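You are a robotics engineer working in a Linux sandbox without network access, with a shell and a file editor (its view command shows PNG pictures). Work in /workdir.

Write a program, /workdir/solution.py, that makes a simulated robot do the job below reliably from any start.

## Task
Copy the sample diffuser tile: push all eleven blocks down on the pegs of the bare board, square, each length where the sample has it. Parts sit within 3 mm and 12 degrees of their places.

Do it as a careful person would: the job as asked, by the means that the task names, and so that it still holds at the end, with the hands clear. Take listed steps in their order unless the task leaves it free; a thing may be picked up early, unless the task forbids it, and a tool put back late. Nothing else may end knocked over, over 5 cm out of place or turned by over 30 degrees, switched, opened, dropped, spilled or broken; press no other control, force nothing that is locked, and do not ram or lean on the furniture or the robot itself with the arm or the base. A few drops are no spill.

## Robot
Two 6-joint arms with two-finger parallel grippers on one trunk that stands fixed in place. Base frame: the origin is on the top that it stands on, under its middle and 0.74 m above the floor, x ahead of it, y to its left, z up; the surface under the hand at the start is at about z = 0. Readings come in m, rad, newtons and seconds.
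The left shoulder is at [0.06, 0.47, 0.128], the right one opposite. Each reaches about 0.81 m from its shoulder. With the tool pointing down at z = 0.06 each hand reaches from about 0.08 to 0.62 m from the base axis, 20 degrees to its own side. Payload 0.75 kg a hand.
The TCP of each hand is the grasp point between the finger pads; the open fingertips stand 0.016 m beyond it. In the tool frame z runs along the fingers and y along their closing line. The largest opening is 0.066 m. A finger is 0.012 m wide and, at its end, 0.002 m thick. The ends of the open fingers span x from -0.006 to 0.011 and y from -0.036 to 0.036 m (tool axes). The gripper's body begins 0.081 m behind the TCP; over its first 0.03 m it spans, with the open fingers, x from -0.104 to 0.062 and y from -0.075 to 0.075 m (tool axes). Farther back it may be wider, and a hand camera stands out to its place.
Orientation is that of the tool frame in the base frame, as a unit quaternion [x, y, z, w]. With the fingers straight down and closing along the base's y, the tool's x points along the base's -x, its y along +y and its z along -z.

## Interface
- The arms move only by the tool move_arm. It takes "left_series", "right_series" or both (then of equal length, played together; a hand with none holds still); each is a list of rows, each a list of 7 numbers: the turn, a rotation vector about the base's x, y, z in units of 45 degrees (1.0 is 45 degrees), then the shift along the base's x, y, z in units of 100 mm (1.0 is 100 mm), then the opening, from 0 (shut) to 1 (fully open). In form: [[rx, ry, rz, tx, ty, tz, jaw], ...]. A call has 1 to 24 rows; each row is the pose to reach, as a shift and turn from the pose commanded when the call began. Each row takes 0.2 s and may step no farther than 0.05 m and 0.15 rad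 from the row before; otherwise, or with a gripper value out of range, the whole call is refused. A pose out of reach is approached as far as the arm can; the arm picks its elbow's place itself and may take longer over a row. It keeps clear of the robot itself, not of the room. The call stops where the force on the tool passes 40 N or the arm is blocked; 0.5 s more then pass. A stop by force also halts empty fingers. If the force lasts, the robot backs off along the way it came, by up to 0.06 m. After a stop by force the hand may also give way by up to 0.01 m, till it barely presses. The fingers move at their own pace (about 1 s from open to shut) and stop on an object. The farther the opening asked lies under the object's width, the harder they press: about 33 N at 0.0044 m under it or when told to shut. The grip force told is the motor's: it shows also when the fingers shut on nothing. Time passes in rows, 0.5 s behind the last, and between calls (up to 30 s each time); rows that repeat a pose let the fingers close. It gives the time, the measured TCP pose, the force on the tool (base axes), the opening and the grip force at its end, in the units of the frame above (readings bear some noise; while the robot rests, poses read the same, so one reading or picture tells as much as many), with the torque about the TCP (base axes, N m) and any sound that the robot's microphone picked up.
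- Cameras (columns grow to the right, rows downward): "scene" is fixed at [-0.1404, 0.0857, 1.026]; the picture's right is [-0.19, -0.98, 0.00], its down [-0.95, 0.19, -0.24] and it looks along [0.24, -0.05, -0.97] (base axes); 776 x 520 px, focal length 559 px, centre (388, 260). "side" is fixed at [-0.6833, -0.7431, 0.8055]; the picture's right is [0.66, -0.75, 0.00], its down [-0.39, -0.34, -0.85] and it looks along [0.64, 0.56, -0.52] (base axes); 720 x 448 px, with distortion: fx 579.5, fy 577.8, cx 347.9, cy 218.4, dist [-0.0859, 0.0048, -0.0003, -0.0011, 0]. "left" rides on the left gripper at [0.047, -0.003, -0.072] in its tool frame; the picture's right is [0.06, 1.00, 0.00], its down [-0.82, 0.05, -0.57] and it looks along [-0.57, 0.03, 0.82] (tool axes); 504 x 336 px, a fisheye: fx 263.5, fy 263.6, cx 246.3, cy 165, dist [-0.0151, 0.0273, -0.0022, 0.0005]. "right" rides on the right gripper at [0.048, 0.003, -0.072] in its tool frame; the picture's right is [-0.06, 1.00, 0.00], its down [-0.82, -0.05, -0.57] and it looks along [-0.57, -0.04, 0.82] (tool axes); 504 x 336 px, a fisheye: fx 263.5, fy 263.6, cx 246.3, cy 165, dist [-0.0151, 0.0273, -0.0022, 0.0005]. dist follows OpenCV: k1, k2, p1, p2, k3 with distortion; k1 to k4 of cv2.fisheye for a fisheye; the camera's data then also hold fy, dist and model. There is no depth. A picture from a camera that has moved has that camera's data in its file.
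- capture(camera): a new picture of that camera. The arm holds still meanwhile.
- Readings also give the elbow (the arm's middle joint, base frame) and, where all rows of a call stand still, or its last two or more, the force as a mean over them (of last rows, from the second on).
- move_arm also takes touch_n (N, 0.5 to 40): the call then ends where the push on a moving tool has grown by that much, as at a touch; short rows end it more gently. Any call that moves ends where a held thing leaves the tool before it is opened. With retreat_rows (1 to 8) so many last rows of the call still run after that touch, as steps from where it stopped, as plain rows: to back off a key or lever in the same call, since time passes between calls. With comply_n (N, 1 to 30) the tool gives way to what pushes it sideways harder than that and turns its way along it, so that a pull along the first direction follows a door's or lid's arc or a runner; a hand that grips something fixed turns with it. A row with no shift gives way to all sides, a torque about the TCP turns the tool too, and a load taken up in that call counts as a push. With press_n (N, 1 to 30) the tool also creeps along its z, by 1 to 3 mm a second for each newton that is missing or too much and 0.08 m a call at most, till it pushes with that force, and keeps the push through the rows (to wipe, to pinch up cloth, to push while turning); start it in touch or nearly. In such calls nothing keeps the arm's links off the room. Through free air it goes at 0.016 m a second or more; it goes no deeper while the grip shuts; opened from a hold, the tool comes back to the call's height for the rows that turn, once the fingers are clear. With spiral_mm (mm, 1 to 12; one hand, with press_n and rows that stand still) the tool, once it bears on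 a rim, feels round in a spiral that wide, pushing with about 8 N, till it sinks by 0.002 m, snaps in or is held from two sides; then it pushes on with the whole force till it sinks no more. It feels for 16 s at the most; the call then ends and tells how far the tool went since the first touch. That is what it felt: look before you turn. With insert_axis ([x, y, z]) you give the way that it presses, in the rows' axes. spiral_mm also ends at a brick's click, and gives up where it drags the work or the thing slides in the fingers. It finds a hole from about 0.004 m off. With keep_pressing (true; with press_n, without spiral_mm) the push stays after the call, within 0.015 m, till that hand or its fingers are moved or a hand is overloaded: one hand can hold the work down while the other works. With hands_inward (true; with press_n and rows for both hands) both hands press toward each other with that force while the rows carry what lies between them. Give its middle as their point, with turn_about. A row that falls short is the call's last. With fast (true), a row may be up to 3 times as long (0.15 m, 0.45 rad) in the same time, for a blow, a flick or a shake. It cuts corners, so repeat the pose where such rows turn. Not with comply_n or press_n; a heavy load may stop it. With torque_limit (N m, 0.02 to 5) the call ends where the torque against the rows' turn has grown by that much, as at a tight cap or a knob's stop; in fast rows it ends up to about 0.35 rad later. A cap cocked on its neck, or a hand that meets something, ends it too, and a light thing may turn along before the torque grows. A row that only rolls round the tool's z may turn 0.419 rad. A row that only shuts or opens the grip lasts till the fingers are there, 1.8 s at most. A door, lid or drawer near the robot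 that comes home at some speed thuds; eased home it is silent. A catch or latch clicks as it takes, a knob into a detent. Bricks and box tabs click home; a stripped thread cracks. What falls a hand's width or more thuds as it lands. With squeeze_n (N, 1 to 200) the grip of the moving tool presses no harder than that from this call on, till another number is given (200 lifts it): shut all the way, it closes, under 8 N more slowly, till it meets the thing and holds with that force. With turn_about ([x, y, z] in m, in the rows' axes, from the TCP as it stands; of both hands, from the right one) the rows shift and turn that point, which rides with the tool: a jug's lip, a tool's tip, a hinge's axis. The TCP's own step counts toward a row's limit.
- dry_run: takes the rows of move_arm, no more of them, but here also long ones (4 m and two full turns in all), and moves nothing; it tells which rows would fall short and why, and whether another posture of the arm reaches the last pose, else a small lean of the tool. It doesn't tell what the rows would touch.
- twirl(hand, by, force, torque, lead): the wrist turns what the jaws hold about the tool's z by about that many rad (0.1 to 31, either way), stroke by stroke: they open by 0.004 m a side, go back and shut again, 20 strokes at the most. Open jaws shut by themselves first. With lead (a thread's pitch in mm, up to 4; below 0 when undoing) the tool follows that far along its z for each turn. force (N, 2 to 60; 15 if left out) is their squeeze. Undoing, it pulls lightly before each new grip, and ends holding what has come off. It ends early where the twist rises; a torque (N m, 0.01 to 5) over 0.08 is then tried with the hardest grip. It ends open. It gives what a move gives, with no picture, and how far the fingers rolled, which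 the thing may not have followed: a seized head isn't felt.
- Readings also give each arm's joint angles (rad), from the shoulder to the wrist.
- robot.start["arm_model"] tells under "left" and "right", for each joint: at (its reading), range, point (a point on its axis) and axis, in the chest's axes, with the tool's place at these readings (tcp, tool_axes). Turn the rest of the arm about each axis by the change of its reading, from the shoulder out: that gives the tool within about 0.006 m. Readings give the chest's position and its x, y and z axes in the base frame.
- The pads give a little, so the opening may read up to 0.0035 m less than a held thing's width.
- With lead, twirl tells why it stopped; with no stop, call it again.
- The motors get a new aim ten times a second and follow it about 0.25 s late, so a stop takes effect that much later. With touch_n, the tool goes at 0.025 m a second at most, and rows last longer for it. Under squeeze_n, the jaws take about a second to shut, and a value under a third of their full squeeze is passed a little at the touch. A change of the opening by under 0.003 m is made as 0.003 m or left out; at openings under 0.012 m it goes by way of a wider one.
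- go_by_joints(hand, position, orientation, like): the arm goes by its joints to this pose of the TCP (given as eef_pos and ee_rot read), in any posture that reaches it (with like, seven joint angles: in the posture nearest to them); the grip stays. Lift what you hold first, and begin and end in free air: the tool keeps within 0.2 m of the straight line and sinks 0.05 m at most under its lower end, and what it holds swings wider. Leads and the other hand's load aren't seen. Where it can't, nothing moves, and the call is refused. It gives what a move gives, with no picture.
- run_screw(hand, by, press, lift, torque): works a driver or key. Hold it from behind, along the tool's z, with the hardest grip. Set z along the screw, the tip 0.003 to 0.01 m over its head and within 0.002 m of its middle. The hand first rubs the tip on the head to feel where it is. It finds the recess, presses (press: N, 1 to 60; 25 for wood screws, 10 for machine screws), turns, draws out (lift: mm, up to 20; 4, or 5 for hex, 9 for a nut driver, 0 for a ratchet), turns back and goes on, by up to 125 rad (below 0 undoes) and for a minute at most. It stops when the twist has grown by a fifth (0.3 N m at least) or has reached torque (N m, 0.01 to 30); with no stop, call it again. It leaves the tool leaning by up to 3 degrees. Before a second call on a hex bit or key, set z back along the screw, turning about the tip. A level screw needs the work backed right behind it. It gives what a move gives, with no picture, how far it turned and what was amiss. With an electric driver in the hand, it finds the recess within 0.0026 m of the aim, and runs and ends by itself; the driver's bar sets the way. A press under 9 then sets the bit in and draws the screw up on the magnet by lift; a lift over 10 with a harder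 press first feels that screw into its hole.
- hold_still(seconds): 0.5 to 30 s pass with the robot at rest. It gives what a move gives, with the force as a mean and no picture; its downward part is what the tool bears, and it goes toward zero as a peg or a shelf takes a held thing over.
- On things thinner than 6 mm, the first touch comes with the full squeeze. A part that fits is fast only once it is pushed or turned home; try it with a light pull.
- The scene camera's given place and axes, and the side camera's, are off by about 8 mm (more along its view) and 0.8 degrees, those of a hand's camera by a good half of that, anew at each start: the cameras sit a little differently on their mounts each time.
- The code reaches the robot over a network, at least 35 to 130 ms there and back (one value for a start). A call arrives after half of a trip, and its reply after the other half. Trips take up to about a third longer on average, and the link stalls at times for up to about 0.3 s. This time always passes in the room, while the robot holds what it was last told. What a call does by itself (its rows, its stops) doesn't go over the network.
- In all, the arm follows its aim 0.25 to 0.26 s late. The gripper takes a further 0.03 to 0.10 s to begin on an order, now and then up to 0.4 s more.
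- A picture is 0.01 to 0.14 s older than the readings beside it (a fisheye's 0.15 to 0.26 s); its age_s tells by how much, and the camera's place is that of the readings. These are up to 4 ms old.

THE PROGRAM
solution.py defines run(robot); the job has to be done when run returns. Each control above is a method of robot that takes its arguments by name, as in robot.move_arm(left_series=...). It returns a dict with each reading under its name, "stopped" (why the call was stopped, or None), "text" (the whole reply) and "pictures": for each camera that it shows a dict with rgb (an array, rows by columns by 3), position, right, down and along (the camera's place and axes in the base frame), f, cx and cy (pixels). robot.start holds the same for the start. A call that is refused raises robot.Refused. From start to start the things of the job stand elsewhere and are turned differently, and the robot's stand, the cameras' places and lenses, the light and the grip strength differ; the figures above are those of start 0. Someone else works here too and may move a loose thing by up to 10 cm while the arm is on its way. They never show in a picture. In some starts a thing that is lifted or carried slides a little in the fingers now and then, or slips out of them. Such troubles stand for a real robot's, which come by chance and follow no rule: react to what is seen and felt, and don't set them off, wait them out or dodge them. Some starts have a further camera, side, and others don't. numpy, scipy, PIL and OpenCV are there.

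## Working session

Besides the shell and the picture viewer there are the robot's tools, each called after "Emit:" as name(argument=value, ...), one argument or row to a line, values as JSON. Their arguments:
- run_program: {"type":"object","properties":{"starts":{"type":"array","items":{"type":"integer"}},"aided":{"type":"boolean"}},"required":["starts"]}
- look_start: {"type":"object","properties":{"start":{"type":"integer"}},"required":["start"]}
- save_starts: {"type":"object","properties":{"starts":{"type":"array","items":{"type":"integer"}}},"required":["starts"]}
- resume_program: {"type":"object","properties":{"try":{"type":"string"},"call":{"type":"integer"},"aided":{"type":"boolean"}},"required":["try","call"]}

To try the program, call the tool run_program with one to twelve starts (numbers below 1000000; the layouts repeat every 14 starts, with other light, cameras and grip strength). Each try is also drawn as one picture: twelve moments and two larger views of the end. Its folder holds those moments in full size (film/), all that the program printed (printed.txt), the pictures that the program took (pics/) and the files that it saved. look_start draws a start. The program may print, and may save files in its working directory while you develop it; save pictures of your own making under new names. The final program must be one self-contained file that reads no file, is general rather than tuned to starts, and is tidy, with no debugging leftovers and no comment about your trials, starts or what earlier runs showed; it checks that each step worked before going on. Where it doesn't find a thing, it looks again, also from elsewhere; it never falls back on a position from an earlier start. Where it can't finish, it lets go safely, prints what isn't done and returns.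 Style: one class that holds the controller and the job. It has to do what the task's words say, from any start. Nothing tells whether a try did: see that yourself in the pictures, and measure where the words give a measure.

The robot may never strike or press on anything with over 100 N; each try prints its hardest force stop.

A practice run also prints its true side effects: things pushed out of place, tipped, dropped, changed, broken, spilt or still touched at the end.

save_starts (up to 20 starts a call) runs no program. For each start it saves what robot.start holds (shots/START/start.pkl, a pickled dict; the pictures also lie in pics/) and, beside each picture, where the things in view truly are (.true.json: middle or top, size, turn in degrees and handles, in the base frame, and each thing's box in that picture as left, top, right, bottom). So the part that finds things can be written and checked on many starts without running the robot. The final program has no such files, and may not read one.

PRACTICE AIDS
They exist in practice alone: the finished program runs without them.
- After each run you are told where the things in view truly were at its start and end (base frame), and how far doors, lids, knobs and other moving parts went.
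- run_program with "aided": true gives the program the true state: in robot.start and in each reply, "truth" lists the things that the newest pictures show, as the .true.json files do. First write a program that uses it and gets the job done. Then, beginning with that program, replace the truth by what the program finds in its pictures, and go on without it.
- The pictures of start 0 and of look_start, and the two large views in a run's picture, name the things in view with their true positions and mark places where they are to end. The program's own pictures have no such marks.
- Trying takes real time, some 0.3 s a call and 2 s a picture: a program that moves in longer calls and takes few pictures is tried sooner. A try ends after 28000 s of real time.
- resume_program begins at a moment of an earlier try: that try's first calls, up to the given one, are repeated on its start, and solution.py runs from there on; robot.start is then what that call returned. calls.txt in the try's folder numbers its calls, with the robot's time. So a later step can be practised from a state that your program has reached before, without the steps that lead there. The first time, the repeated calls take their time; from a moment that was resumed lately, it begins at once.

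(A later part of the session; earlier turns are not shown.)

```bash
cd /workdir && cat src/c_job.py
```

```text
# --------------------------------------------------------------------------------------------- the robot

class TileBuilder:
    """The controller of both arms and the job. A step that fails raises RuntimeError and is tried anew."""

    def __init__(self, robot):
        self.robot = robot
        self.arms = [self.make_arm('left', 1), self.make_arm('right', -1)]
        self.take_readings(robot.start)
        self.scene = Record(T=camera_pose(robot.start['pictures']['scene']), white=None)
        self.board = None
        self.pattern, self.seated = {}, {}  # by cell: the length that belongs there, the block that is there
        self.loose, self.sample, self.sign, self.carton = [], [], [], []

    def make_arm(self, name, side):
        start = self.robot.start
        model, chest = start['arm_model'][name], frame(start['chest axes'], start['chest position'])
        at, limits, points, axes = (np.array(model[key])[JOINTS] for key in ('at', 'range', 'point', 'axis'))
        home = chest @ frame(model['tool_axes'], model['tcp'])
        mount = invert(home) @ camera_pose(start['pictures'][name])
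        return Record(name=name, side=side, at=at, limits=limits, points=apply(chest, points), home=home,
                      axes=axes @ chest[:3, :3].T / np.linalg.norm(axes, axis=1, keepdims=True),
                      told_mount=mount, mount=None, white=None, jaw=1.0, held=None, grip=None,
                      aim=at, friction=np.c_[SAG, PLAY], sightings=[], tried=[],
                      doubt=np.array([np.diag([0.008 ** 2, (0.3 * play) ** 2]) for play in PLAY]))

    # ----------------------------------------------------------------------------------------- moving

    def take_readings(self, reply):
        for arm in self.arms:
            arm.q = np.array(reply[arm.name + '_joint angles'])[JOINTS]
            arm.opening = reply[arm.name + '_gripper_width']
            arm.force = np.array(reply[arm.name + '_contact_force'])

    def misreading(self, arm, q):
        """By how much the true joint angles exceed their readings near q, as the pictures have shown."""
        if not arm.sightings:
            return 0 * q
        places, errors = (np.array(column) for column in zip(*arm.sightings))
        apart = (((np.vstack([q, places[-1]])[:, None] - places) * (1, 1, 1, 1, 1, 0.3)) ** 2).sum(2)
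        weights = 1 / (apart + 0.2 ** 2) ** 2
        usual = weights @ errors / weights.sum(1, keepdims=True)
        return usual[:-1] + (errors[-1] - usual[-1]) * np.exp(-apart[:-1, -1:] / 0.4 ** 2)

    def joints(self, arm):
        return arm.q + self.misreading(arm, arm.q[None])[0]

    def tool(self, arm):
        """Where the tool truly is."""
        return forward(arm, self.joints(arm)[None])[0][0]

    def rows(self, arm, aims):
        poses = forward(arm, np.vstack([arm.aim, aims]))[0]
        change = gap(poses[1:], poses[0])
        for before, turn in zip(change[:, 3:], change[1:, 3:]):
            if before @ turn < -2:  # past half a turn: keep counting the same way round
                turn *= 1 - 2 * np.pi / np.linalg.norm(turn)
        rows = np.c_[change[:, 3:] / (np.pi / 4), 10 * change[:, :3], np.full(len(change), arm.jaw)]
        return {arm.name + '_series': rows.tolist()}

    def play(self, arm, aims, **options):
        """Command a series of joint aims. Returns whether the series ran to its end."""
        poses = forward(arm, np.vstack([arm.aim, aims]))[0]
        counts = 1 + (strides(gap(poses[1:], poses[:-1])) / 1.4).astype(int)
        aims = np.concatenate([np.linspace(a, b, n + 1)[1:] for a, b, n in zip([arm.aim, *aims], aims, counts)])
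        for first in range(0, len(aims), 24):
            reply = self.robot.move_arm(**self.rows(arm, aims[first:first + 24]), **options)
            self.take_readings(reply)
            arm.aim = aims[first:first + 24][-1]
            whole = not reply['stopped'] and 'out of reach' not in reply['text']
            if options or not whole:
                self.reset_aim(arm)
            if arm.held and arm.opening < 0.8 * SIDE:
                arm.held = None
                raise RuntimeError('the block slipped out of the hand')
            if not whole:
                return False
        return True

    def reset_aim(self, arm):
        """Command a known pose that keeps the arm where it is, for the rows that follow to count from."""
        for arm.aim in (arm.q + arm.friction[:, 0], arm.q):
            T = forward(arm, arm.aim[None])[0][0]
            try:
                return self.take_readings(self.robot.go_by_joints(
                    hand=arm.name, position=T[:3, 3].tolist(), like=np.insert(arm.aim, 2, 0).tolist(),
                    orientation=Rotation.from_matrix(T[:3, :3]).as_quat().tolist()))
            except self.robot.Refused:
                arm.doubt[:, 0, 0] += PLAY ** 2

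    def follow(self, arm, path, free=True):
        """Take the joint readings along a path, aiming beyond it by the lag that friction causes."""
        lag, way, aims = arm.aim - arm.q, np.zeros(6), []
        for step, q in zip(np.diff(np.vstack([arm.q, path]), axis=0), path):
            moving = np.minimum(np.abs(step) / 0.001, 1)
            way += moving * (np.sign(step) - way)
            lag = lag + moving * (arm.friction[:, 0] + np.sign(step) * arm.friction[:, 1] - lag)
            aims.append(q + lag)
        arm.doubt[:, 0, 0] += (0.01 * np.linalg.norm(path[-1] - arm.q)) ** 2 + (0.2 * SCATTER) ** 2
        if not self.play(arm, np.array(aims + aims[-1:])):
            raise RuntimeError(f'the {arm.name} arm was stopped on its way')
        for j in np.flatnonzero((np.abs(way) > 0.9) & (free and np.linalg.norm(arm.force) < 10)):
            h = np.array([1, way[j]])
            gain = arm.doubt[j] @ h / (h @ arm.doubt[j] @ h + SCATTER[j] ** 2)
            arm.friction[j] += gain * (arm.aim[j] - arm.q[j] - h @ arm.friction[j])
            arm.doubt[j] -= np.outer(gain, h @ arm.doubt[j])
        arm.friction = np.clip(arm.friction, np.c_[SAG - 0.02, 0.4 * PLAY], np.c_[SAG + 0.02, 2 * PLAY])

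    def readings_for(self, arm, poses):
        """The joint readings that put the true tool at these poses, in steps as short as rows."""
        poses = in_steps(np.concatenate([self.tool(arm)[None], poses]))
        path = [self.joints(arm)]
        for T in poses:
            q, reached = inverse(arm, T[None], path[-1], 0)
            if not reached[0]:
                raise RuntimeError(f'the way is out of reach of the {arm.name} arm')
            path.append(q[0])
        return path[1:] - self.misreading(arm, np.array(path[1:]))

    def glide(self, arm, *poses):
        self.follow(arm, self.readings_for(arm, np.array(poses)))

    def nudge(self, arm, goal, point, slack, free=True):
        """A small move toward a tool pose, by just those joints that gain more than their scatter costs.

        The slack tells what errors matter, in the turn and in the place of the given point.
        """
        (T,), (J,) = forward(arm, self.joints(arm)[None])
        lever, wanted = point - T[:3, 3], gap(goal, T)
        J[:3] += np.cross(J[3:].T, lever).T
        wanted[:3] += np.cross(wanted[3:], lever)
        J, wanted = J / slack[:, None], wanted / slack
        steps = []
        for used in itertools.product((0, 1), repeat=6):
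            step = np.linalg.lstsq(J * used, wanted, rcond=None)[0]
            steps.append((((J @ step - wanted) ** 2).sum() + ((J * used * SCATTER) ** 2).sum(), step))
        step = min(steps[1:], key=lambda pair: pair[0])[1]
        count = 1 + int(np.abs(step).max() / 0.04)
        self.follow(arm, arm.q + np.outer(np.arange(1, count + 1) / count, step), free)

    def set_opening(self, arm, opening):
        arm.jaw = opening / FULL_OPENING
        self.play(arm, np.array([arm.aim] * 3))

    def bodies(self):
        return self.tile() + self.loose + self.scenery()

    def scenery(self):
        return self.sample + self.sign + self.carton

    def tile(self):
        return [self.board, *self.seated.values()] if self.board else []

    def route(self, arm, start, goal, load=None, without=None):
        """Tool poses from start to goal that pass round the robot and low over all else, with a load."""
        ends = inverse(arm, np.array([start, goal]))[0]
        points = gripper_points(FULL_OPENING)
        if load is not None:
            points = np.concatenate([points, load - SLIDE * start[2, :3]])
        along, way = np.linspace(0, 1, 41)[:, None], goal[:3, 3] - start[:3, 3]
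        poses = forward(arm, ends[0] + along * (ends[1] - ends[0]))[0]
        poses[:, :3, 3] = start[:3, 3] + along * way
        bulges = grid([0, 0.03, 0.06, 0.1], np.arange(-0.09, 0.1, 0.03), [0]).reshape(-1, 3)
        choices = pose(bulges[:, None] * np.sin(np.pi * along)) @ poses
        crowding = (np.maximum(0.07 - room(arm, choices, points), 0) ** 3).mean(1)
        poses = choices[(crowding + 1e-3 * (bulges ** 2).sum(1)).argmin()]
        places = apply(poses, points)
        lack = (relief([b for b in self.bodies() if b is not without], 0.018)(places) - places[..., 2]).max(1)
        needed = maximum_filter1d(poses[:, 2, 3] + lack + CLEARANCE, 5)
        height = np.maximum(poses[:, 2, 3], needed)
        poses[:, 2, 3] = np.minimum(np.maximum.accumulate(height), np.maximum.accumulate(height[::-1])[::-1])
        return np.concatenate([poses, [goal]])

    def travel(self, arm, goal):
        load = apply(arm.grip @ invert(arm.held.T), corners(arm.held)) if arm.held else None
        self.glide(arm, *self.route(arm, self.tool(arm), goal, load))

    def make_way(self, arm=None):
        """Park the arms other than this one."""
        for other in self.arms:
            if other is not arm and np.linalg.norm(gap(rest_pose(other), self.tool(other))[:3]) > 0.05:
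                self.travel(other, rest_pose(other))
```

```bash
cd /workdir && cat src/d_look.py
```

```text
    # ---------------------------------------------------------------------------------------- looking

    def capture(self, camera):
        return self.robot.capture(camera=camera)['pictures'][camera]

    def locate(self, view, doubt, reaches, slide):
        """Fit the camera and the map to a picture; if they match badly, begin again from the best slide."""
        tile, bodies = self.tile(), self.tile() + self.loose
        groups = [([body], middle(body), spread(0.0002, yaw=1)) for body in tile[1:]]
        groups += [([body], middle(body), spread(0.003, 0.003 * body.tumbled, 4 * body.tumbled, 4))
                   for body in self.loose]
        groups += [(tile, middle(self.board), spread(0.001, yaw=0.4)), (None, view.T[:3, 3], doubt)]
        before, camera, best = [body.T for body in bodies], view.T, None
        for wide in (False, True):
            for body, T in zip(bodies, before):
                body.T = T
            view.T = camera
            if wide:
                view.T = invert(best_slide(view, bodies, slide)) @ camera
            edges = fit(view, bodies, groups, (16, 10, 6, 3, 2) if wide else reaches)
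            if best is None or share(edges.found) > share(best[0].found) + 0.05:
                best = edges, view.T, [(body.T, body.seen) for body in bodies]
            if share(edges.found) > 0.85:
                break
        view.edges, view.T, results = best
        view.match = share(view.edges.found)
        view.tile_match = share(view.edges.found[view.edges.owner < len(tile)])
        for body, old, (new, body.seen) in zip(bodies, before, results):
            body.T = new if view.match > 0.45 and (body.seen > 0.55 or body in tile) else old
        for cell, body in self.seated.items():
            body.T = on_table(*apply(self.board.T, CELLS)[cell, :2], yaw_of(body.T)) @ pose(PLATE[2] * UP)

    def hand_view(self, arm):
        """A hand camera's view, without the fingers."""
        picture = self.capture(arm.name)
        if arm.mount is None:
            arm.mount = calibrate_mount([picture, self.robot.start['pictures'][arm.name]], arm.told_mount,
                                        arm.opening)
        view = make_view(picture, self.tool(arm) @ arm.mount, arm.white)
        arm.white = view.white
        for side in (1, -1):
            line = finger_line(arm.opening, side, np.arange(0, len(FINGER) - 0.9, 0.25))
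            cover(view, project(picture, apply(invert(arm.mount), line)))
        return view

    def look(self, arm):
        """Take a hand picture. It corrects the hand's pose, the map and the hold on the block."""
        whole = self.hand_view(arm)
        view = Record(**vars(whole))
        if arm.held:
            arm.held.T = self.tool(arm) @ arm.grip
            spots = pixels(view, apply(arm.held.T, outline(arm.held, view, 8)[0]))
            cover(view, cv2.convexHull(np.float32(spots))[:, 0])
        moved = np.linalg.norm(arm.q - arm.sightings[-1][0]) if arm.sightings else 1
        doubt = min(1, 0.15 + 2 * moved) * spread(0.01, 0.008, 2.5, 2.5)
        self.locate(view, doubt, (16, 10, 6, 3, 2) if moved > 0.1 else (6, 3, 2), 0.02 if arm.sightings else 0.06)
        view.q = arm.q
        if view.match > 0.45:
            self.note_sighting(arm, view)
        if arm.held:
            self.measure_hold(arm, whole)
        return view

    def note_sighting(self, arm, view):
        true = inverse(arm, (view.T @ invert(arm.mount))[None], view.q)[0][0]
        arm.sightings = [old for old in arm.sightings if np.linalg.norm(old[0] - view.q) > 0.1]
        arm.sightings.append((view.q, true - view.q))

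    def measure_hold(self, arm, view):
        """Find how the held block sits between the pads, also after it has slid or swung."""
        view.T, to_tool = arm.mount, invert(self.tool(arm))
        behind = [Record(**{**vars(other), 'T': to_tool @ other.T}) for other in self.tile() + self.loose]
        body, before = block(arm.held.kind, None), between_pads(arm.grip)
        freedom = np.r_[0.002, 0.0004, 0.002, np.array([0.5, 3, 0.5]) * DEGREE]

        def refit(start, others, reaches):
            body.T = start
            fit(view, others + [body], [([body], PAD * UP, freedom)], reaches)
            moved = np.linalg.norm(corners(body) - corners(block(body.kind, before)), axis=1).mean()
            return Record(merit=body.seen - 6 * min(moved, 0.03), seen=body.seen, grip=body.T)

        best = refit(before, behind, (5, 3, 2))
        if best.seen < 0.8:
            slides = grid([-0.005, 0, 0.005], [0], np.arange(-0.008, 0.017, 0.004), [0],
                          np.arange(-30, 31, 10) * DEGREE, [0]).reshape(-1, 6)
            other = max((refit(start, [], (10, 5, 2)) for start in shifted(before, slides, PAD * UP)),
                        key=lambda result: result.merit)
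            other = refit(between_pads(other.grip), behind, (5, 3, 2))
            best = other if other.merit > best.merit + 0.05 else best
        arm.held.seen, arm.grip = best.seen, best.grip if best.seen > 0.5 else before

    def overviews(self):
        """Views of the whole table: the scene camera's with the arms out of the way, then each hand's."""
        self.make_way()
        view = make_view(self.capture('scene'), self.scene.T, self.scene.white)
        self.scene.white = view.white
        yield view
        for arm in self.arms:
            self.make_way(arm)
            self.travel(arm, pose((0.2, 0.12 * arm.side, 0.27)) @ DOWN)
            yield self.hand_view(arm)

    def take_stock(self, view):
        """Strike blocks off the map where a picture shows bare table, and add those that it shows anew."""
        self.loose = [body for body in self.loose if body.tumbled or rim_votes(view, body, 0.006).mean() > -0.3]
        self.add_flat(view, False, 0.8)
        if self.pattern:
            self.add_flat(view, True, 0.8)
            for kind in self.lacking():
                body = find_tumbled(view, kind, self.tile(), self.loose, self.scenery())
                if body and body.seen > 0.8:
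                    self.add(view, body)
            self.add_flat(view, True, 0.65)
        self.add_flat(view, False, 0.6)

    def add_flat(self, view, lying, needed):
        """Add lacking blocks that stand or lie on the table, if so much of their outline is seen."""
        found = []
        for kind in self.lacking():
            size = (LENGTH[kind], SIDE, SIDE) if lying else (SIDE, SIDE, LENGTH[kind])
            attitudes = QUARTERS[:1 + (LENGTH[kind] < SIDE)] @ laid(kind) if lying else QUARTERS[:1]
            found += [(score, block(kind, T @ attitude)) for score, T in footprints(view, kind, size, self.bodies(), 6)
                      for attitude in attitudes if score > 0.7]
        for _, body in sorted(found, key=lambda pair: -pair[0]):
            if body.kind in self.lacking() and vacant(middle(body), self.bodies(), 0.014):
                fit(view, self.tile() + self.loose + [body], [([body], middle(body), spread(0.004, yaw=15))],
                    (8, 4, 2, 2))
                if body.seen > needed and rim_votes(view, body, 0.005).mean() > 0.3:
                    self.add(view, body)

    def add(self, view, body):
        body.doubtful = np.linalg.norm(middle(body) - view.T[:3, 3]) > 0.25
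        body.hole_unknown = not standing(body)
        self.loose.append(body)

    def lacking(self):
        """The lengths of which fewer blocks are known than the sample has."""
        known = [body.kind for body in self.loose + list(self.seated.values()) + [arm.held for arm in self.arms]
                 if body]
        return [kind for kind in LENGTH if known.count(kind) < list(self.pattern.values()).count(kind)
                or not self.pattern]

    def search(self):
        """Look from close by for blocks that are lacking: on the board, then all over the table."""
        for station, arm in itertools.product((None, *STATIONS), self.arms[::-1]):
            if self.lacking():
                self.take_stock(self.view_from(arm, *station) if station else self.view_board(arm))

    def view_from(self, arm, place, yaw, lean):
        """A hand's view from a place on its own side."""
        self.make_way(arm)
        place = pose(np.multiply(place, (1, arm.side, 1)), yaw * arm.side * DEGREE * UP)
        self.travel(arm, place @ pose(rotation=(0, -lean * DEGREE, 0)) @ DOWN)
        return self.look(arm)

    def view_board(self, arm):
        """A hand's view of the board and, behind it, of the sample."""
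        self.make_way(arm)
        self.travel(arm, pose(self.board.T[:3, 3] + (-0.01, 0.03 * arm.side, 0.2), (0, 12 * DEGREE, 0)) @ DOWN)
        view = self.look(arm)
        if view.match < 0.45:
            raise RuntimeError('the hand does not see the board')
        return view

    def map_scenery(self, views):
        """Map the sign from the first of the views that shows it, and the carton from the best."""
        known, pattern = [self.board] + self.sample, [body.kind for body in self.sample[1:]]
        self.sign = next(filter(None, (find_sign(view, pattern, known) for view in views)), [])
        score, T = max((footprints(view, 'card', CARTON, known + self.sign, 1, 0.005)[0] for view in views),
                       key=lambda pair: pair[0])
        self.carton = [box('card', np.add(CARTON, (0.04, 0.04, 0.02)), T)] * int(score > 0.4)
        self.loose = [body for body in self.loose if vacant(middle(body), self.scenery(), 0)]

    def survey(self):
        """Map the board, the blocks and the things about them, and read the sample."""
        for overview in self.overviews():
            score, T = footprints(overview, 'beige', PLATE, [], 1, 0.003)[0]
            if score > 0.6:
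                break
        else:
            raise RuntimeError('the bare board is not to be seen')
        self.board, self.loose, self.sign, self.carton = box('beige', PLATE, T), [], [], []
        fit(overview, [self.board], [([self.board], middle(self.board), spread(0.005, yaw=5))])
        self.sample = find_sample(overview, [self.board])
        self.map_scenery([overview])
        self.take_stock(overview)

        self.board.pegs = list(range(len(CELLS)))
        views, shade = [], np.zeros(len(CELLS))
        for arm in self.arms:
            views.append(self.view_board(arm))
            shade += peg_shade(views[-1], self.board)
        self.board.pegs.remove(shade.argmin())
        self.centre_map(views, overview)
        self.map_scenery([overview] + [self.view_from(arm, *AHEAD) for arm in self.arms[::-1]])

        for view in [overview] + views:
            fit(view, self.sample, [(None, middle(self.sample[0]), spread(0.005, 0.002, 0.3, 2))])
        kinds = [body.kind for body in read_tile([overview] + views, self.sample[0].T)[1][1:]]
        if LENGTH[kinds[shade.argmin()]] > LENGTH[kinds[::-1][shade.argmin()]]:
            kinds.reverse()
        self.pattern = {cell: kinds[cell] for cell in self.board.pegs}

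    def centre_map(self, views, overview):
        """Shift the map, which the scene camera drew, to where the hands place it on average."""
        errors = [gap(forward(arm, view.q[None])[0][0], view.T @ invert(arm.mount))[:3]
                  for arm, view in zip(self.arms, views)]
        shift = pose(np.mean(errors, 0) * (1, 1, 0))
        for thing in self.bodies() + views + [overview, self.scene]:
            thing.T = shift @ thing.T
        for arm, view in zip(self.arms, views):
            self.note_sighting(arm, view)

    def find_board(self, view):
        """Fit the map to an overview; if the board has been moved, find it again. Tells if it is seen."""
        camera, tile, results = view.T, self.tile(), []
        self.locate(view, spread(0.005, 0.005, 0.5, 0.5), (8, 4, 2), 0.02)
        if view.tile_match > 0.7:
            return True
        view.T, yaw = camera, yaw_of(self.board.T)
        for _, T in [(0, self.board.T)] + footprints(view, 'kit', PLATE, self.scenery(), 2, 0.004):
            self.move_tile(on_table(*T[:2, 3], yaw + wrapped(yaw_of(T) - yaw)))
            self.move_tile(best_slide(view, tile, 0.036, 25) @ self.board.T)
            edges = fit(view, tile, [(tile, middle(self.board), spread(0.01, yaw=8))])
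            results.append((share(edges.found), self.board.T))
        match, T = max(results, key=lambda pair: pair[0])
        self.move_tile(T)
        return match > 0.55

    def move_tile(self, T):
        motion = T @ invert(self.board.T)
        for body in self.tile():
            body.T = motion @ body.T
```

```bash
cd /workdir && cat src/e_work.py
```

```text
    # --------------------------------------------------------------------------------------- planning

    def rate(self, arm, poses, others, margin, lift):
        """What speaks against each tool pose; infinite if it is out of reach or too near to something."""
        gripper, costs = gripper_points(OPENING), np.full(len(poses), np.inf)
        points = apply(poses, gripper)
        clear = (points[..., 2] - relief(others, margin)(points)).min(1) > 0.002
        if clear.any():
            poses, points = poses[clear], points[clear]
            q, reached = inverse(arm, poses)
            high, reached_high = inverse(arm, raised(poses, lift), q)
            spare = (points[..., 2] - relief(others, margin + 0.008)(points)).min(1)
            own = np.minimum(*[room(arm, raised(poses, height), gripper) for height in (0, lift)])
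            stretched = np.maximum(0.8 - np.minimum(q[:, 2], high[:, 2]), 0)
            cramped = np.maximum(np.maximum(q[:, 2] - 2.45, 0.6 - np.minimum(q[:, 4], high[:, 4])), 0)
            tries = sum(strides(gap(poses, T)) < 0.8 for T in arm.tried)
            cost = (4 * stretched + 10 * cramped + 100 * np.maximum(0.055 - own, 0)
                    + 200 * np.clip(0.008 - spare, 0, 0.01) + 0.2 * np.abs(q[:, 5]) + 3 * tries)
            costs[clear] = np.where(reached & reached_high & (cramped < 0.3) & (own > 0) & (tries < 3), cost, np.inf)
        return costs

    def others(self, body):
        return [other for other in self.bodies() if other is not body]

    def moves(self, body, targets, leans, seating):
        """For each target pose of a block, the ways to get it there, cheapest first."""
        lift = max([LENGTH[other.kind] for other in self.seated.values()] + [0.03]) + 0.02
        sets, set_costs = holds_on(body.kind, leans, (0,) if seating else (0, 0.005, 0.01, 0.015))
        pick_margin, margin = (0.005, 0.001) if seating else (0.002, 0.01)
        ways, others = [[] for _ in targets], self.others(body)
        for arm in self.arms:
            picks = self.rate(arm, (unrolled(body) @ sets).reshape(-1, 4, 4), others, pick_margin, 0.07)
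            picks = picks.reshape(-1, 4) + set_costs[:, None]
            for k in picks.min(1).argsort()[:min(np.isfinite(picks).any(1).sum(), 9)]:
                places = self.rate(arm, (targets[:, None] @ sets[k]).reshape(-1, 4, 4), others, margin, lift)
                costs = picks[k, :, None] + places.reshape(-1, 1, 4)
                for n, i, j in np.argwhere(np.isfinite(costs)):
                    ways[n].append(Record(cost=costs[n, i, j], arm=arm, block=body, hold=sets[k, i], cell=None,
                                          target=targets[n] @ sets[k, j] @ invert(sets[k, i])))
        return [sorted(options, key=lambda move: move.cost) for options in ways]

    def open_places(self, body, lying):
        """Poses for a block on open table, and how little they suit."""
        spots = grid(np.arange(0.06, 0.42, 0.03), np.arange(-0.48, 0.49, 0.03), [0]).reshape(-1, 3)
        out = np.min([np.hypot(*(spots - arm.points[0])[:, :2].T) for arm in self.arms], 0)
        reach = 0.04 + lying * LENGTH[body.kind] / 2
        costs = (30 * np.maximum(0.27 - out, 0) + 5 * np.hypot(*(spots - body.T[:3, 3])[:, :2].T)
                 + sum(~vacant(spots, self.others(body), reach + more) for more in (0.015, 0.03))
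                 + sum(~vacant(spots, self.sign + self.carton, reach + more) for more in (0.04, 0.08)))
        usable = np.flatnonzero(vacant(spots, self.others(body), reach) & (out > 0.2))
        usable = usable[costs[usable].argsort()[:60]]
        yaws = np.arange(0, 2 * np.pi if lying else np.pi / 2, np.pi / 4)
        places = pose(spots[usable, None], np.outer(yaws, UP)).reshape(-1, 4, 4)
        return places @ laid(body.kind) if lying else places, np.repeat(costs[usable], len(yaws))

    def table_moves(self, body, lying, leans):
        """The best way to each open place, cheapest first."""
        places, costs = self.open_places(body, lying)
        ways = self.moves(body, places, leans, False)
        return [ways[n][0] for n in sorted(np.flatnonzero(list(map(len, ways))),
                                           key=lambda n: costs[n] + ways[n][0].cost)]

    def open_cells(self, kind):
        return [cell for cell in self.pattern if self.pattern[cell] == kind and cell not in self.seated]

    def seatings(self, body):
        """For each cell that lacks such a block, the ways to seat it there."""
        cells = self.open_cells(body.kind)
        targets = self.board.T @ pose(CELLS[cells])
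        usable = vacant(targets[:, :3, 3], [other for other in self.loose if other is not body], 0.022)
        usable &= standing(body) and not body.inverted
        ways = self.moves(body, targets, ALONG, True) if usable.any() else [[]] * len(cells)
        for cell, options in zip(cells, ways):
            for move in options:
                move.cell = cell
        return [options * int(free) for options, free in zip(ways, usable)]

    def turnings(self, body):
        """Ways to stand a lying block up, or to lay one down that stands on its head."""
        return self.table_moves(body, body.inverted, ASLANT) if body.inverted or not standing(body) else []

    def possible(self, move):
        """Whether the robot agrees that it can make the whole move, even a little nearer to its shoulder."""
        self.make_way(move.arm)
        arm, margin = move.arm, 0.012 if move.cell is None else 0.002
        pick, place = (pose(margin * UP * -0.5 + margin * (arm.points[0] - T[:3, 3]) * (1, 1, 0)
                            / np.hypot(*(arm.points[0] - T[:3, 3])[:2])) @ T @ move.hold
                       for T in (unrolled(move.block), move.target))
        load = apply(invert(move.hold) @ invert(move.block.T), corners(move.block))
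        try:
            path = self.readings_for(arm, np.concatenate([self.route(arm, self.tool(arm), pick, without=move.block),
                                                          self.route(arm, pick, place, load, move.block)]))
        except RuntimeError:
            return False
        lowest = int(np.linalg.norm(forward(arm, path)[0][:, :3, 3] - pick[:3, 3], axis=1).argmin())
        path = path[np.unique(np.r_[np.linspace(0, len(path) - 1, 23).round().astype(int), lowest])]
        return 'fall short' not in self.robot.dry_run(**self.rows(arm, path + arm.friction[:, 0]))['text']

    def proposals(self, blocks):
        """Moves that seat one of these blocks, then those that turn one, then those that make either possible."""
        ways = [self.seatings(body) for body in blocks]
        for _ in range(60):
            costs = np.array([[options[0].cost if options else 99 for options in row] for row in ways])
            i, j = min(zip(*linear_sum_assignment(costs)), key=lambda pair: costs[pair])
            if ways[i][j]:
                yield ways[i][j].pop(0)
        for body in blocks:
            yield from self.turnings(body)[:20]
        for body in blocks:
            for other in sorted(self.loose, key=lambda other: np.linalg.norm(middle(other) - middle(body)))[:4]:
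                moves = self.table_moves(other, not standing(other), ALONG + STEEP if standing(other) else ACROSS)
                for move in moves[:100 if other is body else 5]:
                    here, other.T = other.T, move.target
                    helps = any(map(self.possible, sum((ways[:2] for ways in self.seatings(body)), [])
                                    + self.turnings(body)[:4]))
                    other.T = here
                    if helps:
                        yield move

    def next_move(self):
        """The best move for a block of the shortest length still to be seated; first for one that has fallen."""
        kind = next(filter(self.open_cells, LENGTH))
        blocks = [body for body in self.loose if body.kind == kind]
        if not blocks:
            raise RuntimeError(f'no {kind} block is to be seen')
        fallen = [body for body in blocks if body.tumbled or not vacant(middle(body), [self.board], 0.01)]
        for group in filter(None, (fallen, [body for body in blocks if body not in fallen])):
            for move in filter(self.possible, self.proposals(group)):
                return move
        raise RuntimeError(f'no {kind} block can be brought to its place')

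    # ---------------------------------------------------------------------------------------- the job

    def check_block(self, view, body):
        """Make sure that a block is as the map has it, with its hole away from the hand."""
        if body.seen < (0.8 if body.doubtful else 0.55):
            self.loose.remove(body)
            self.take_stock(view)
            raise RuntimeError(f'the {body.kind} block is not as it was')
        if not body.inverted and hole_shade(view, body) > 0.2:
            body.inverted = True
            settle(body, body.T)
            raise RuntimeError(f'the {body.kind} block is the wrong way round')

    def check_tile(self, view):
        """Make sure that no seated block stands turned or perched. One that does counts as loose again."""
        tile = self.tile()
        seen = [body.seen for body in tile]
        for index, (cell, body) in enumerate(self.seated.items(), 1):
            free = all(LENGTH[other.kind] <= LENGTH[body.kind] for other, _ in self.neighbours(cell, 1.2))
            suspect = seen[index] < 0.7 or abs(wrapped(yaw_of(body.T) - yaw_of(self.board.T))) > 5 * DEGREE
            if free and suspect and (view.edges.owner == index).sum() > 40:
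                trials = [block(body.kind, body.T @ pose(rise * UP, yaw * DEGREE * UP))
                          for rise in (0, PEG_HEIGHT) for yaw in (0, 22, 45, 68)]
                for trial in trials:
                    fit(view, tile[:index] + tile[index + 1:] + self.loose + [trial],
                        [([trial], middle(trial), spread(0.001, 0.002, 1, 10))])
                best = max(trials, key=lambda trial: trial.seen)
                perched = best.T[2, 3] > PLATE[2] + 0.004 and best.seen > seen[index] + 0.2
                if best.seen > 0.75 and (perched or abs(wrapped(yaw_of(best.T) - yaw_of(self.board.T))) > 5 * DEGREE):
                    del self.seated[cell]
                    self.board.pegs.append(cell)
                    self.loose.append(best)
                    raise RuntimeError(f'a {body.kind} block is not square and down')

    def neighbours(self, cell, reach):
        """The seated blocks within so many widths of a cell, and the way to each."""
        return [(body, (CELLS[other] - CELLS[cell])[:2]) for other, body in self.seated.items()
                if other != cell and np.linalg.norm(CELLS[other] - CELLS[cell]) < reach * SIDE]

    def find_hole(self, arm, body):
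        """Look at one end of a lying block, to learn which end is drilled."""
        body.hole_unknown, options = False, []
        for end, turn in itertools.product((body.T, other_end(body)), (-0.7, 0, 0.7)):
            x, y = end[:2, 2] / np.hypot(*end[:2, 2])
            place = apply(end, [LENGTH[body.kind] * UP])[0] + (0.07 * x, 0.07 * y, 0.1)
            T = pose(place, (np.arctan2(-y, -x) + turn) * UP) @ DOWN
            options.append((self.rate(arm, T[None], self.bodies(), 0.01, 0)[0] + abs(turn) - 5 * end[2, 2], end, T))
        cost, end, T = min(options, key=lambda option: option[0])
        if np.isfinite(cost):
            body.T = end
            self.travel(arm, T)
            self.check_block(self.look(arm), body)

    def pick(self, arm, body, hold):
        """Grip a block, with the tool at the given pose in the block's frame."""
        arm.jaw = OPENING / FULL_OPENING
        arm.tried.append(unrolled(body) @ hold)
        self.travel(arm, raised(arm.tried[-1], 0.07))
        for _ in range(8):
            self.check_block(self.look(arm), body)
            goal = unrolled(body) @ hold
            error = gap(self.tool(arm), goal)
            off, tilt = np.linalg.norm(error[:2]), np.linalg.norm(error[3:])
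            if off < 0.002 and abs(error[2]) < 0.0015 and tilt < 1.5 * DEGREE:
                break
            if error[2] < 0.006:
                self.nudge(arm, goal, goal[:3, 3], spread(0.001, 0.0007, 0.7, 0.7))
            else:
                ready = error[2] < 0.04 and off < 0.005 and tilt < 4 * DEGREE
                self.glide(arm, raised(goal, 0 if ready else 0.03))
        if off > 0.005 or abs(error[2]) > 0.004:
            raise RuntimeError(f'the hand does not get round the {body.kind} block')
        self.set_opening(arm, 0)
        if abs(arm.opening - SIDE) > 0.004:
            self.set_opening(arm, OPENING)
            body.doubtful = True
            raise RuntimeError(f'the grip on the {body.kind} block failed')
        self.loose.remove(body)
        arm.held, arm.grip = body, between_pads(invert(self.tool(arm)) @ body.T)

    def let_go(self, arm):
        """Open the fingers and draw them up, off the block."""
        arm.held = None
        self.set_opening(arm, OPENING)
        self.glide(arm, raised(self.tool(arm), 0.05))

    def put_down(self, arm, target):
        """Set the held block on the table."""
        body = arm.held
        arm.tried.append(target @ invert(arm.grip))
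        self.travel(arm, raised(target, 0.035) @ invert(arm.grip))
        for height in (0.01, -0.005):
            self.look(arm)
            self.follow(arm, self.readings_for(arm, (raised(target, height) @ invert(arm.grip))[None]), height > 0)
        self.loose.append(body)
        settle(body, target)
        body.doubtful, body.tumbled = True, False
        self.let_go(arm)
        self.look(arm)

    def put_aside(self, arm):
        """Set the held block on open table, standing if its hold allows that."""
        arm.held.T, options = self.tool(arm) @ arm.grip, []
        for lying in (False, True):
            places, costs = self.open_places(arm.held, lying)
            places = (places[:, None] @ QUARTERS).reshape(-1, 4, 4)
            poses = places @ invert(arm.grip)
            costs = np.repeat(costs, 4) + 10 * lying + self.rate(arm, poses, self.bodies(), 0.01, 0.05)
            options += zip(costs + np.linalg.norm(gap(poses, self.tool(arm))[:, 3:], axis=1), places)
        cost, target = min(options, key=lambda pair: pair[0], default=(np.inf, None))
        if np.isinf(cost):
            raise RuntimeError('there is no room to put the block down')
        self.put_down(arm, target)

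    def offset(self, arm, cell):
        """The held block's place and tilt, and its turn from square, as seen from a cell."""
        T = invert(self.board.T @ pose(CELLS[cell])) @ self.tool(arm) @ arm.grip
        return Record(place=T[:2, 3], height=T[2, 3], tilt=np.linalg.norm(T[:2, 2]), yaw=wrapped(yaw_of(T)), T=T)

    def sight(self, arm, cell):
        """The offset after a new look."""
        view = self.look(arm)
        if view.tile_match < 0.55:
            raise RuntimeError('the board is not where it was')
        self.check_tile(view)
        now = self.offset(arm, cell)
        if arm.held.seen < 0.35 or now.tilt > 12 * DEGREE or self.tool(arm)[2, 2] > -0.7:
            raise RuntimeError('the block has shifted in the fingers')
        return now

    def steer(self, arm, cell, height, place=(0, 0), free=True):
        """Move the held block's foot to this height and place over a cell, upright and square."""
        now = self.offset(arm, cell)
        goal = self.board.T @ pose(CELLS[cell] + (*place, height), (yaw_of(now.T) - now.yaw) * UP)
        foot = (self.tool(arm) @ arm.grip)[:3, 3]
        self.nudge(arm, goal @ invert(arm.grip), foot, spread(0.0004, 0.001, 0.6, 0.3), free)

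    def lower(self, arm, cell):
        """Bring the held block down past the tops of its neighbours and of its peg, lined up above each."""
        near = [(LENGTH[body.kind], way) for body, way in self.neighbours(cell, 1.6)]
        push, stalls, lowest = 0, 0, np.inf
        while stalls < 14:
            now = self.sight(arm, cell)
            if now.height < PEG_HEIGHT - 0.003:
                return now
            gate = max([top for top, _ in near if top < now.height + 0.002] + [PEG_HEIGHT])
            step = 0.014 if any(top > gate for top, _ in near) else 0.06
            sides = np.array([np.sign(way) for top, way in near if top >= gate > PEG_HEIGHT] + [(0, 0)])
            place = -0.001 * (sides.max(0) + sides.min(0))
            above, off = now.height - gate, np.linalg.norm(now.place - place)
            if now.height < lowest - 0.002:
                stalls, lowest = 0, now.height
            else:
                stalls += 5 if above > 0.006 else 1
            square = max(abs(now.yaw) / 1.1, now.tilt / 2) < (1 + stalls / 14) * DEGREE
            if above > 0.006:
                push = 0
                self.steer(arm, cell, max(now.height - step, gate + 0.003), place)
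            elif push < 0.012 and (above < -0.0015 or square and off < (0.0012 if push else 0.002)):
                push += 0.005
                self.steer(arm, cell, gate - push, place, False)
            else:
                push = 0
                self.steer(arm, cell, gate + 0.003, place)
        raise RuntimeError('the block does not find its peg')

    def press_home(self, arm, cell):
        """Push the held block down on its peg till it stands on the board."""
        for _ in range(3):
            now = self.lower(arm, cell)
            for push in (0.012, 0.02):
                if np.linalg.norm(now.place) < 0.003:
                    self.steer(arm, cell, -push, now.place, False)
                    now = self.sight(arm, cell)
                    if now.height < 0.001 and np.linalg.norm(now.place) < 0.003:
                        return self.reset_aim(arm)
            self.steer(arm, cell, PEG_HEIGHT + 0.003, now.place)
        raise RuntimeError('the block does not go down on its peg')

    def seat(self, arm, cell, target):
        """Put the held block on a cell's peg, square, and see that it stays down when it is let go."""
        body = arm.held
        top = max([LENGTH[other.kind] for other in self.seated.values()] + [PEG_HEIGHT])
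        arm.tried.append(target @ invert(arm.grip))
        self.travel(arm, raised(target, top + CLEARANCE + SLIDE) @ invert(arm.grip))
        self.press_home(arm, cell)
        for _ in range(3):
            if abs(self.offset(arm, cell).yaw) < 0.8 * DEGREE:
                break
            self.steer(arm, cell, 0, self.offset(arm, cell).place, False)
            self.look(arm)
        body.T = self.tool(arm) @ arm.grip
        self.seated[cell] = body
        self.board.pegs.remove(cell)
        self.let_go(arm)
        self.check_tile(self.look(arm))

    def clear_hands(self):
        """Take the hands from where they start, over the things, to where they hide nothing."""
        for arm in self.arms:
            self.reset_aim(arm)
            here = self.tool(arm)
            way = [pose((0.24, here[1, 3] + 0.03 * arm.side, 0.25)) @ DOWN, rest_pose(arm)]
            lifted = raised(here, max(0.245 - here[2, 3], 0))
            self.glide(arm, *[lifted] * int(inverse(arm, lifted[None])[1][0]), *way)

    def lift_hands(self):
        """Lift the hands off whatever is under them."""
        for arm in self.arms:
            here = self.tool(arm)
            if here[2, 3] < 0.15:
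                self.glide(arm, raised(here, 0.05))

    def empty_hands(self):
        for arm in self.arms:
            if arm.held:
                self.put_aside(arm)

    def recover(self):
        """Bring the map up to date and put down what a hand still holds."""
        self.lift_hands()
        for view in self.overviews():
            if self.find_board(view):
                self.take_stock(view)
                return self.empty_hands()
        raise RuntimeError('the board is not to be seen')

    def advance(self):
        """Move one block: onto its peg if that can be done, else a stage nearer to that."""
        move = self.next_move()
        if move.block.hole_unknown:
            return self.find_hole(move.arm, move.block)
        self.pick(move.arm, move.block, move.hold)
        if move.cell is None:
            self.put_down(move.arm, move.target)
        else:
            self.seat(move.arm, move.cell, move.target)

    def attempt(self, *steps):
        """Take steps until one fails. Returns whether all of them worked."""
        try:
            for step in steps:
                step()
        except (RuntimeError, self.robot.Refused) as trouble:
            print('Trouble:', trouble)
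            return False
        return True

    def build(self):
        self.attempt(self.clear_hands)
        if not any(self.attempt(self.survey, self.search) for _ in range(3)):
            print('Not done: the board and the sample could not be made out.')
        else:
            failures = 0
            for _ in range(80):
                if len(self.seated) < len(self.pattern) and failures < 8:
                    worked = self.attempt(*[self.recover, self.search] * (failures > 0), self.advance)
                    failures = 0 if worked else failures + 1
            for kind in filter(self.open_cells, LENGTH):
                print(f'Not done: {len(self.open_cells(kind))} {kind} still to be seated.')
        any(self.attempt(self.lift_hands, self.empty_hands, self.make_way) for _ in range(3))


def run(robot):
    TileBuilder(robot).build()
```

```bash
cd /workdir && cat dev/dbg.py dev/dbg2.py dev/drops.txt dev/ed.py dev/brief.sh dev/mont.py
```

```text
# ======================================================================= development only
import copy, pickle, time, traceback
np.set_printoptions(precision=2, suppress=True, linewidth=220)
U = np.array([1e3, 1e3, 1e3, 57.3, 57.3, 57.3])
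TRACE = open('trace.txt', 'w')
def note(*a):
    print(*a, file=TRACE, flush=True)

class Proxy:
    def __init__(s, robot):
        s.r = robot; s.start = robot.start; s.Refused = robot.Refused; s.log = [('start', {}, robot.start)]; s.n = 0
        s.truth = robot.start.get('truth')
    def __getattr__(s, name):
        def call(**kw):
            try:
                rep = getattr(s.r, name)(**kw)
            except s.r.Refused as e:
                note('REFUSED', name, e); raise
            s.n += 1
            s.log.append((name, kw, rep))
            if rep.get('truth'): s.truth = rep['truth']
            if rep.get('stopped'): note(s.n, 'STOPPED', rep['stopped'])
            extra = [l for l in rep['text'].split('\n') if not l.startswith(('clock', 'left_', 'right_', 'chest', 'taken', 'stops so far', 'stopped in', 'truth')) and 'joints allow' not in l and 'every row is in reach' not in l]
            if extra: note(s.n, name, [x[:150] for x in extra])
            return rep
        return call

def true_bodies(truth):
    B = []
    for t in truth:
        if 'board' in t['name']:
            B.insert(0, box('beige', PLATE, on_table(*t['centre'][:2], wrapped(np.radians(t['yaw'] + 90), np.pi))))
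        if 'block' in t['name'] and t['tilt'] < 5:
            kind = [k for k, l in LENGTH.items() if abs(l - t['size'][2]) < .002]
            if kind: B.append(block(kind[0], on_table(*t['centre'][:2], np.radians(t['yaw']))))
    return B

def draw(view, bodies, scale=2):
    im = cv2.resize(view.picture['rgb'][..., ::-1], None, fx=scale, fy=scale, interpolation=cv2.INTER_CUBIC)
    if not bodies: return im
    bodies = [Record(**{**vars(b), 'kind': 'beige' if b.kind == 'card' else b.kind}) for b in bodies]
    v = Record(**vars(view)); e = fit(v, bodies, [(None, v.T[:3, 3], spread())], (2,))
    for p, f in zip(e.spots, e.found):
        cv2.circle(im, tuple(int(x) for x in np.round(((p + .5) * scale - .5) * 16)), 16, (0, 255, 0) if f else (0, 0, 255), -1, cv2.LINE_AA, 4)
    return im

def plain(x):
    if isinstance(x, Record): return {'_r': {k: plain(v) for k, v in vars(x).items() if k != 'tag'}}
    if isinstance(x, dict): return {k: plain(v) for k, v in x.items()}
    if isinstance(x, list): return [plain(v) for v in x]
    return x

def unplain(x):
    if isinstance(x, dict) and '_r' in x: return Record(tag=object(), **{k: unplain(v) for k, v in x['_r'].items()})
    if isinstance(x, dict): return {k: unplain(v) for k, v in x.items()}
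    if isinstance(x, list): return [unplain(v) for v in x]
    return x

import os
START = int(os.getcwd().split('start')[-1]) if 'start' in os.getcwd() else -1
FORCE = []
DROPS = eval(open('/workdir/dev/drops.txt').read()).get(START, []) if os.path.exists('/workdir/dev/drops.txt') else []
RNG = np.random.default_rng(abs(START))
class Dev(TileBuilder):
    states = {}
    def state(s): return copy.deepcopy(plain({k: v for k, v in vars(s).items() if k not in ('robot', 'cell', 'whole')}))
    def look(s, arm):
        s.states[s.robot.n + 1] = s.state()
        t = time.process_time(); v = super().look(arm); t = time.process_time() - t
        E = gap(s.tool(arm), forward(arm, arm.q[None])[0][0]) * U
        txt = ''
        if arm.held and getattr(s, 'cell', None) is not None:
            o = s.offset(arm, s.cell)
            txt = 'off %s z %.1f tilt %.1f yaw %.1f | held %.2f foot %s' % (o.place * 1e3, o.height * 1e3, o.tilt * 57.3, o.yaw * 57.3, arm.held.seen, arm.grip[:3, 3] * 1e3)
        elif arm.held: txt = 'held %.2f foot %s low %.1f' % (arm.held.seen, arm.grip[:3, 3] * 1e3, corners(block(arm.held.kind, s.tool(arm) @ arm.grip))[:, 2].min() * 1e3)
        elif getattr(s, 'aimed', None):
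            b, h = s.aimed; txt = 'pick err %s seen %.2f hole %.2f' % (gap(s.tool(arm), unrolled(b) @ h) * U, b.seen, hole_shade(v, b))
        note(s.robot.n, arm.name[0], 'm %.2f/%d b%.2f' % (v.match, len(v.edges.found), v.tile_match), 'E', E.round(1), txt, 'F', arm.force.round(), '%.1fs' % t)
        im = draw(v, s.tile() + s.loose)
        if arm.held:
            v2 = Record(**vars(v)); v2.T = s.tool(arm) @ arm.mount
            for p in pixels(v2, apply(s.tool(arm) @ arm.grip, outline(arm.held, v2, 4)[0])):
                cv2.circle(im, tuple(int(x) for x in np.round(((p + .5) * 2 - .5) * 16)), 16, (255, 0, 255), -1, cv2.LINE_AA, 4)
        cv2.imwrite('f%03d.jpg' % s.robot.n, im)
        return v
    def steer(s, arm, cell, height, place=(0, 0), free=True):
        note('    steer %.1f %.1f z %.1f' % (place[0] * 1e3, place[1] * 1e3, height * 1e3)); super().steer(arm, cell, height, place, free)
    def take_stock(s, view):
        super().take_stock(view)
        note(s.robot.n, 'stock', [(b.kind[:2] + '-' * (not standing(b)) + '*' * b.tumbled, *(middle(b) * 1e3).round().astype(int).tolist()) for b in s.loose])
        cv2.imwrite('s%03d.jpg' % s.robot.n, draw(view, s.bodies()))
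    def survey(s):
        super().survey()
        note('pattern', ' '.join(s.pattern.get(c, '-')[:2] for c in range(12)), 'scenery', len(s.scenery()), 'carton', [b.T[:2, 3] * 1e3 for b in s.carton], 'mounts', [(a.mount - a.told_mount)[:3, 3] * 1e3 for a in s.arms])
    def next_move(s):
        for kind in list(FORCE):
            if next(filter(s.open_cells, LENGTH)) == kind and len(s.open_cells(kind)) == 1:
                FORCE.remove(kind); [b for b in s.loose if b.kind == kind][0].inverted = True
        t = time.process_time(); m = super().next_move(); c = m.cell
        note('== move', m.arm.name, m.block.kind, m.block.T[:2, 3] * 1e3, 'cell', c, 'cost %.1f' % m.cost, 'pitch %.0f' % np.degrees(np.arccos(-m.hold[2, 2])), '%.1fs' % (time.process_time() - t))
        if c is None: note('   target', m.target[:3, 3] * 1e3, 'axis', m.target[:3, 2])
        return m
    def pick(s, arm, body, hold):
        s.aimed = (body, hold); s.cell = None
        try: super().pick(arm, body, hold)
        finally: s.aimed = None
        note(s.robot.n, 'gripped', arm.opening, s.robot.log[-1][2][arm.name + '_grip_force'])
    def seat(s, arm, cell, *a):
        if len(s.seated) in DROPS:
            DROPS.remove(len(s.seated)); top = max([LENGTH[o.kind] for o in s.seated.values()] + [PEG_HEIGHT])
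            goal = raised(a[0], top + 0.035) @ invert(arm.grip)
            way = s.route(arm, s.tool(arm), goal, apply(arm.grip @ invert(arm.held.T), corners(arm.held)))
            k = int(RNG.choice([3, 6, 10, 15, 25, 35, 41])); note('drop at', k)
            s.glide(arm, *way[:k + 1])
            try: s.glide(arm, shifted(s.tool(arm), np.r_[RNG.uniform(-.015, .015, 2), 0.012, RNG.uniform(-.3, .3, 3)]))
            except RuntimeError: pass
            arm.held = None; s.set_opening(arm, OPENING)
            raise RuntimeError('dropped on purpose')
        s.cell = cell
        try: super().seat(arm, cell, *a)
        finally: s.cell = None
        note(s.robot.n, 'seated', cell, 'seen %.2f' % s.seated[cell].seen, 'friction', arm.friction.T.ravel() * 1e3)

import builtins
def print(*a, **k):
    if 'file' not in k: note(*a)
    builtins.print(*a, **k)

def run(robot):
    r = Proxy(robot); j = Dev(r)
    try:
        j.build(); r.capture(camera='scene')
    except Exception:
        note(traceback.format_exc()); builtins.print(traceback.format_exc()[-600:])
    finally:
        pickle.dump(dict(log=r.log, states=j.states, end=j.state()), open('log.pkl', 'wb'))
{22:[0,2,4,6,9], 33:[1,3,5,7,10], 42:[0,1,2,3,4], 20:[1,3,5,8,10]}
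def sub(path, old, new):
    path = '/workdir/' + path
    s = open(path).read()
    assert s.count(old) == 1, (path, old[:80], s.count(old))
    open(path, 'w').write(s.replace(old, new))
def cut(path, a, b, new):
    path = '/workdir/' + path
    s = open(path).read()
    i = s.index(a); j = s.index(b, i) if b else len(s)
    open(path, 'w').write(s[:i] + new + s[j:])
#!/bin/bash
# brief.sh RUN [from to]: the trace without the routine lines
grep -v "steer\|^[0-9]* [lr] m .* off \|seated .* friction" /workdir/runs/$1/trace.txt | sed 's/ E \[[^]]*\]//; s/  */ /g; s/stopped in row/row/; s/; the commanded pose.*//' | awk '/ stock /{n=split($0,a,"\\), \\("); s=$1" stock "n":"; for(i=1;i<=n;i++) if(i==n||a[i]~/[-*]'"'"'/) s=s" "a[i]; print s; next}{print}' | sed -n "${2:-1},${3:-999}p" | cut -c1-${4:-170}
import sys,cv2,numpy as np,glob
run=sys.argv[1];ims=[]
for n in sys.argv[2:]:
    f=glob.glob(f'/workdir/runs/{run}/{n}.jpg')+glob.glob(f'/workdir/runs/{run}/f{n:0>3}.jpg')+glob.glob(f'/workdir/runs/{run}/s{n:0>3}.jpg')
    im=cv2.resize(cv2.imread(f[0]),(756,504),interpolation=cv2.INTER_AREA);cv2.putText(im,n,(5,22),0,.8,(0,255,255),2);ims.append(im)
if len(ims)%2: ims.append(0*ims[0])
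cv2.imwrite('/workdir/tmp/m.jpg',np.vstack([np.hstack(ims[i:i+2]) for i in range(0,len(ims),2)]),[1,88])
```

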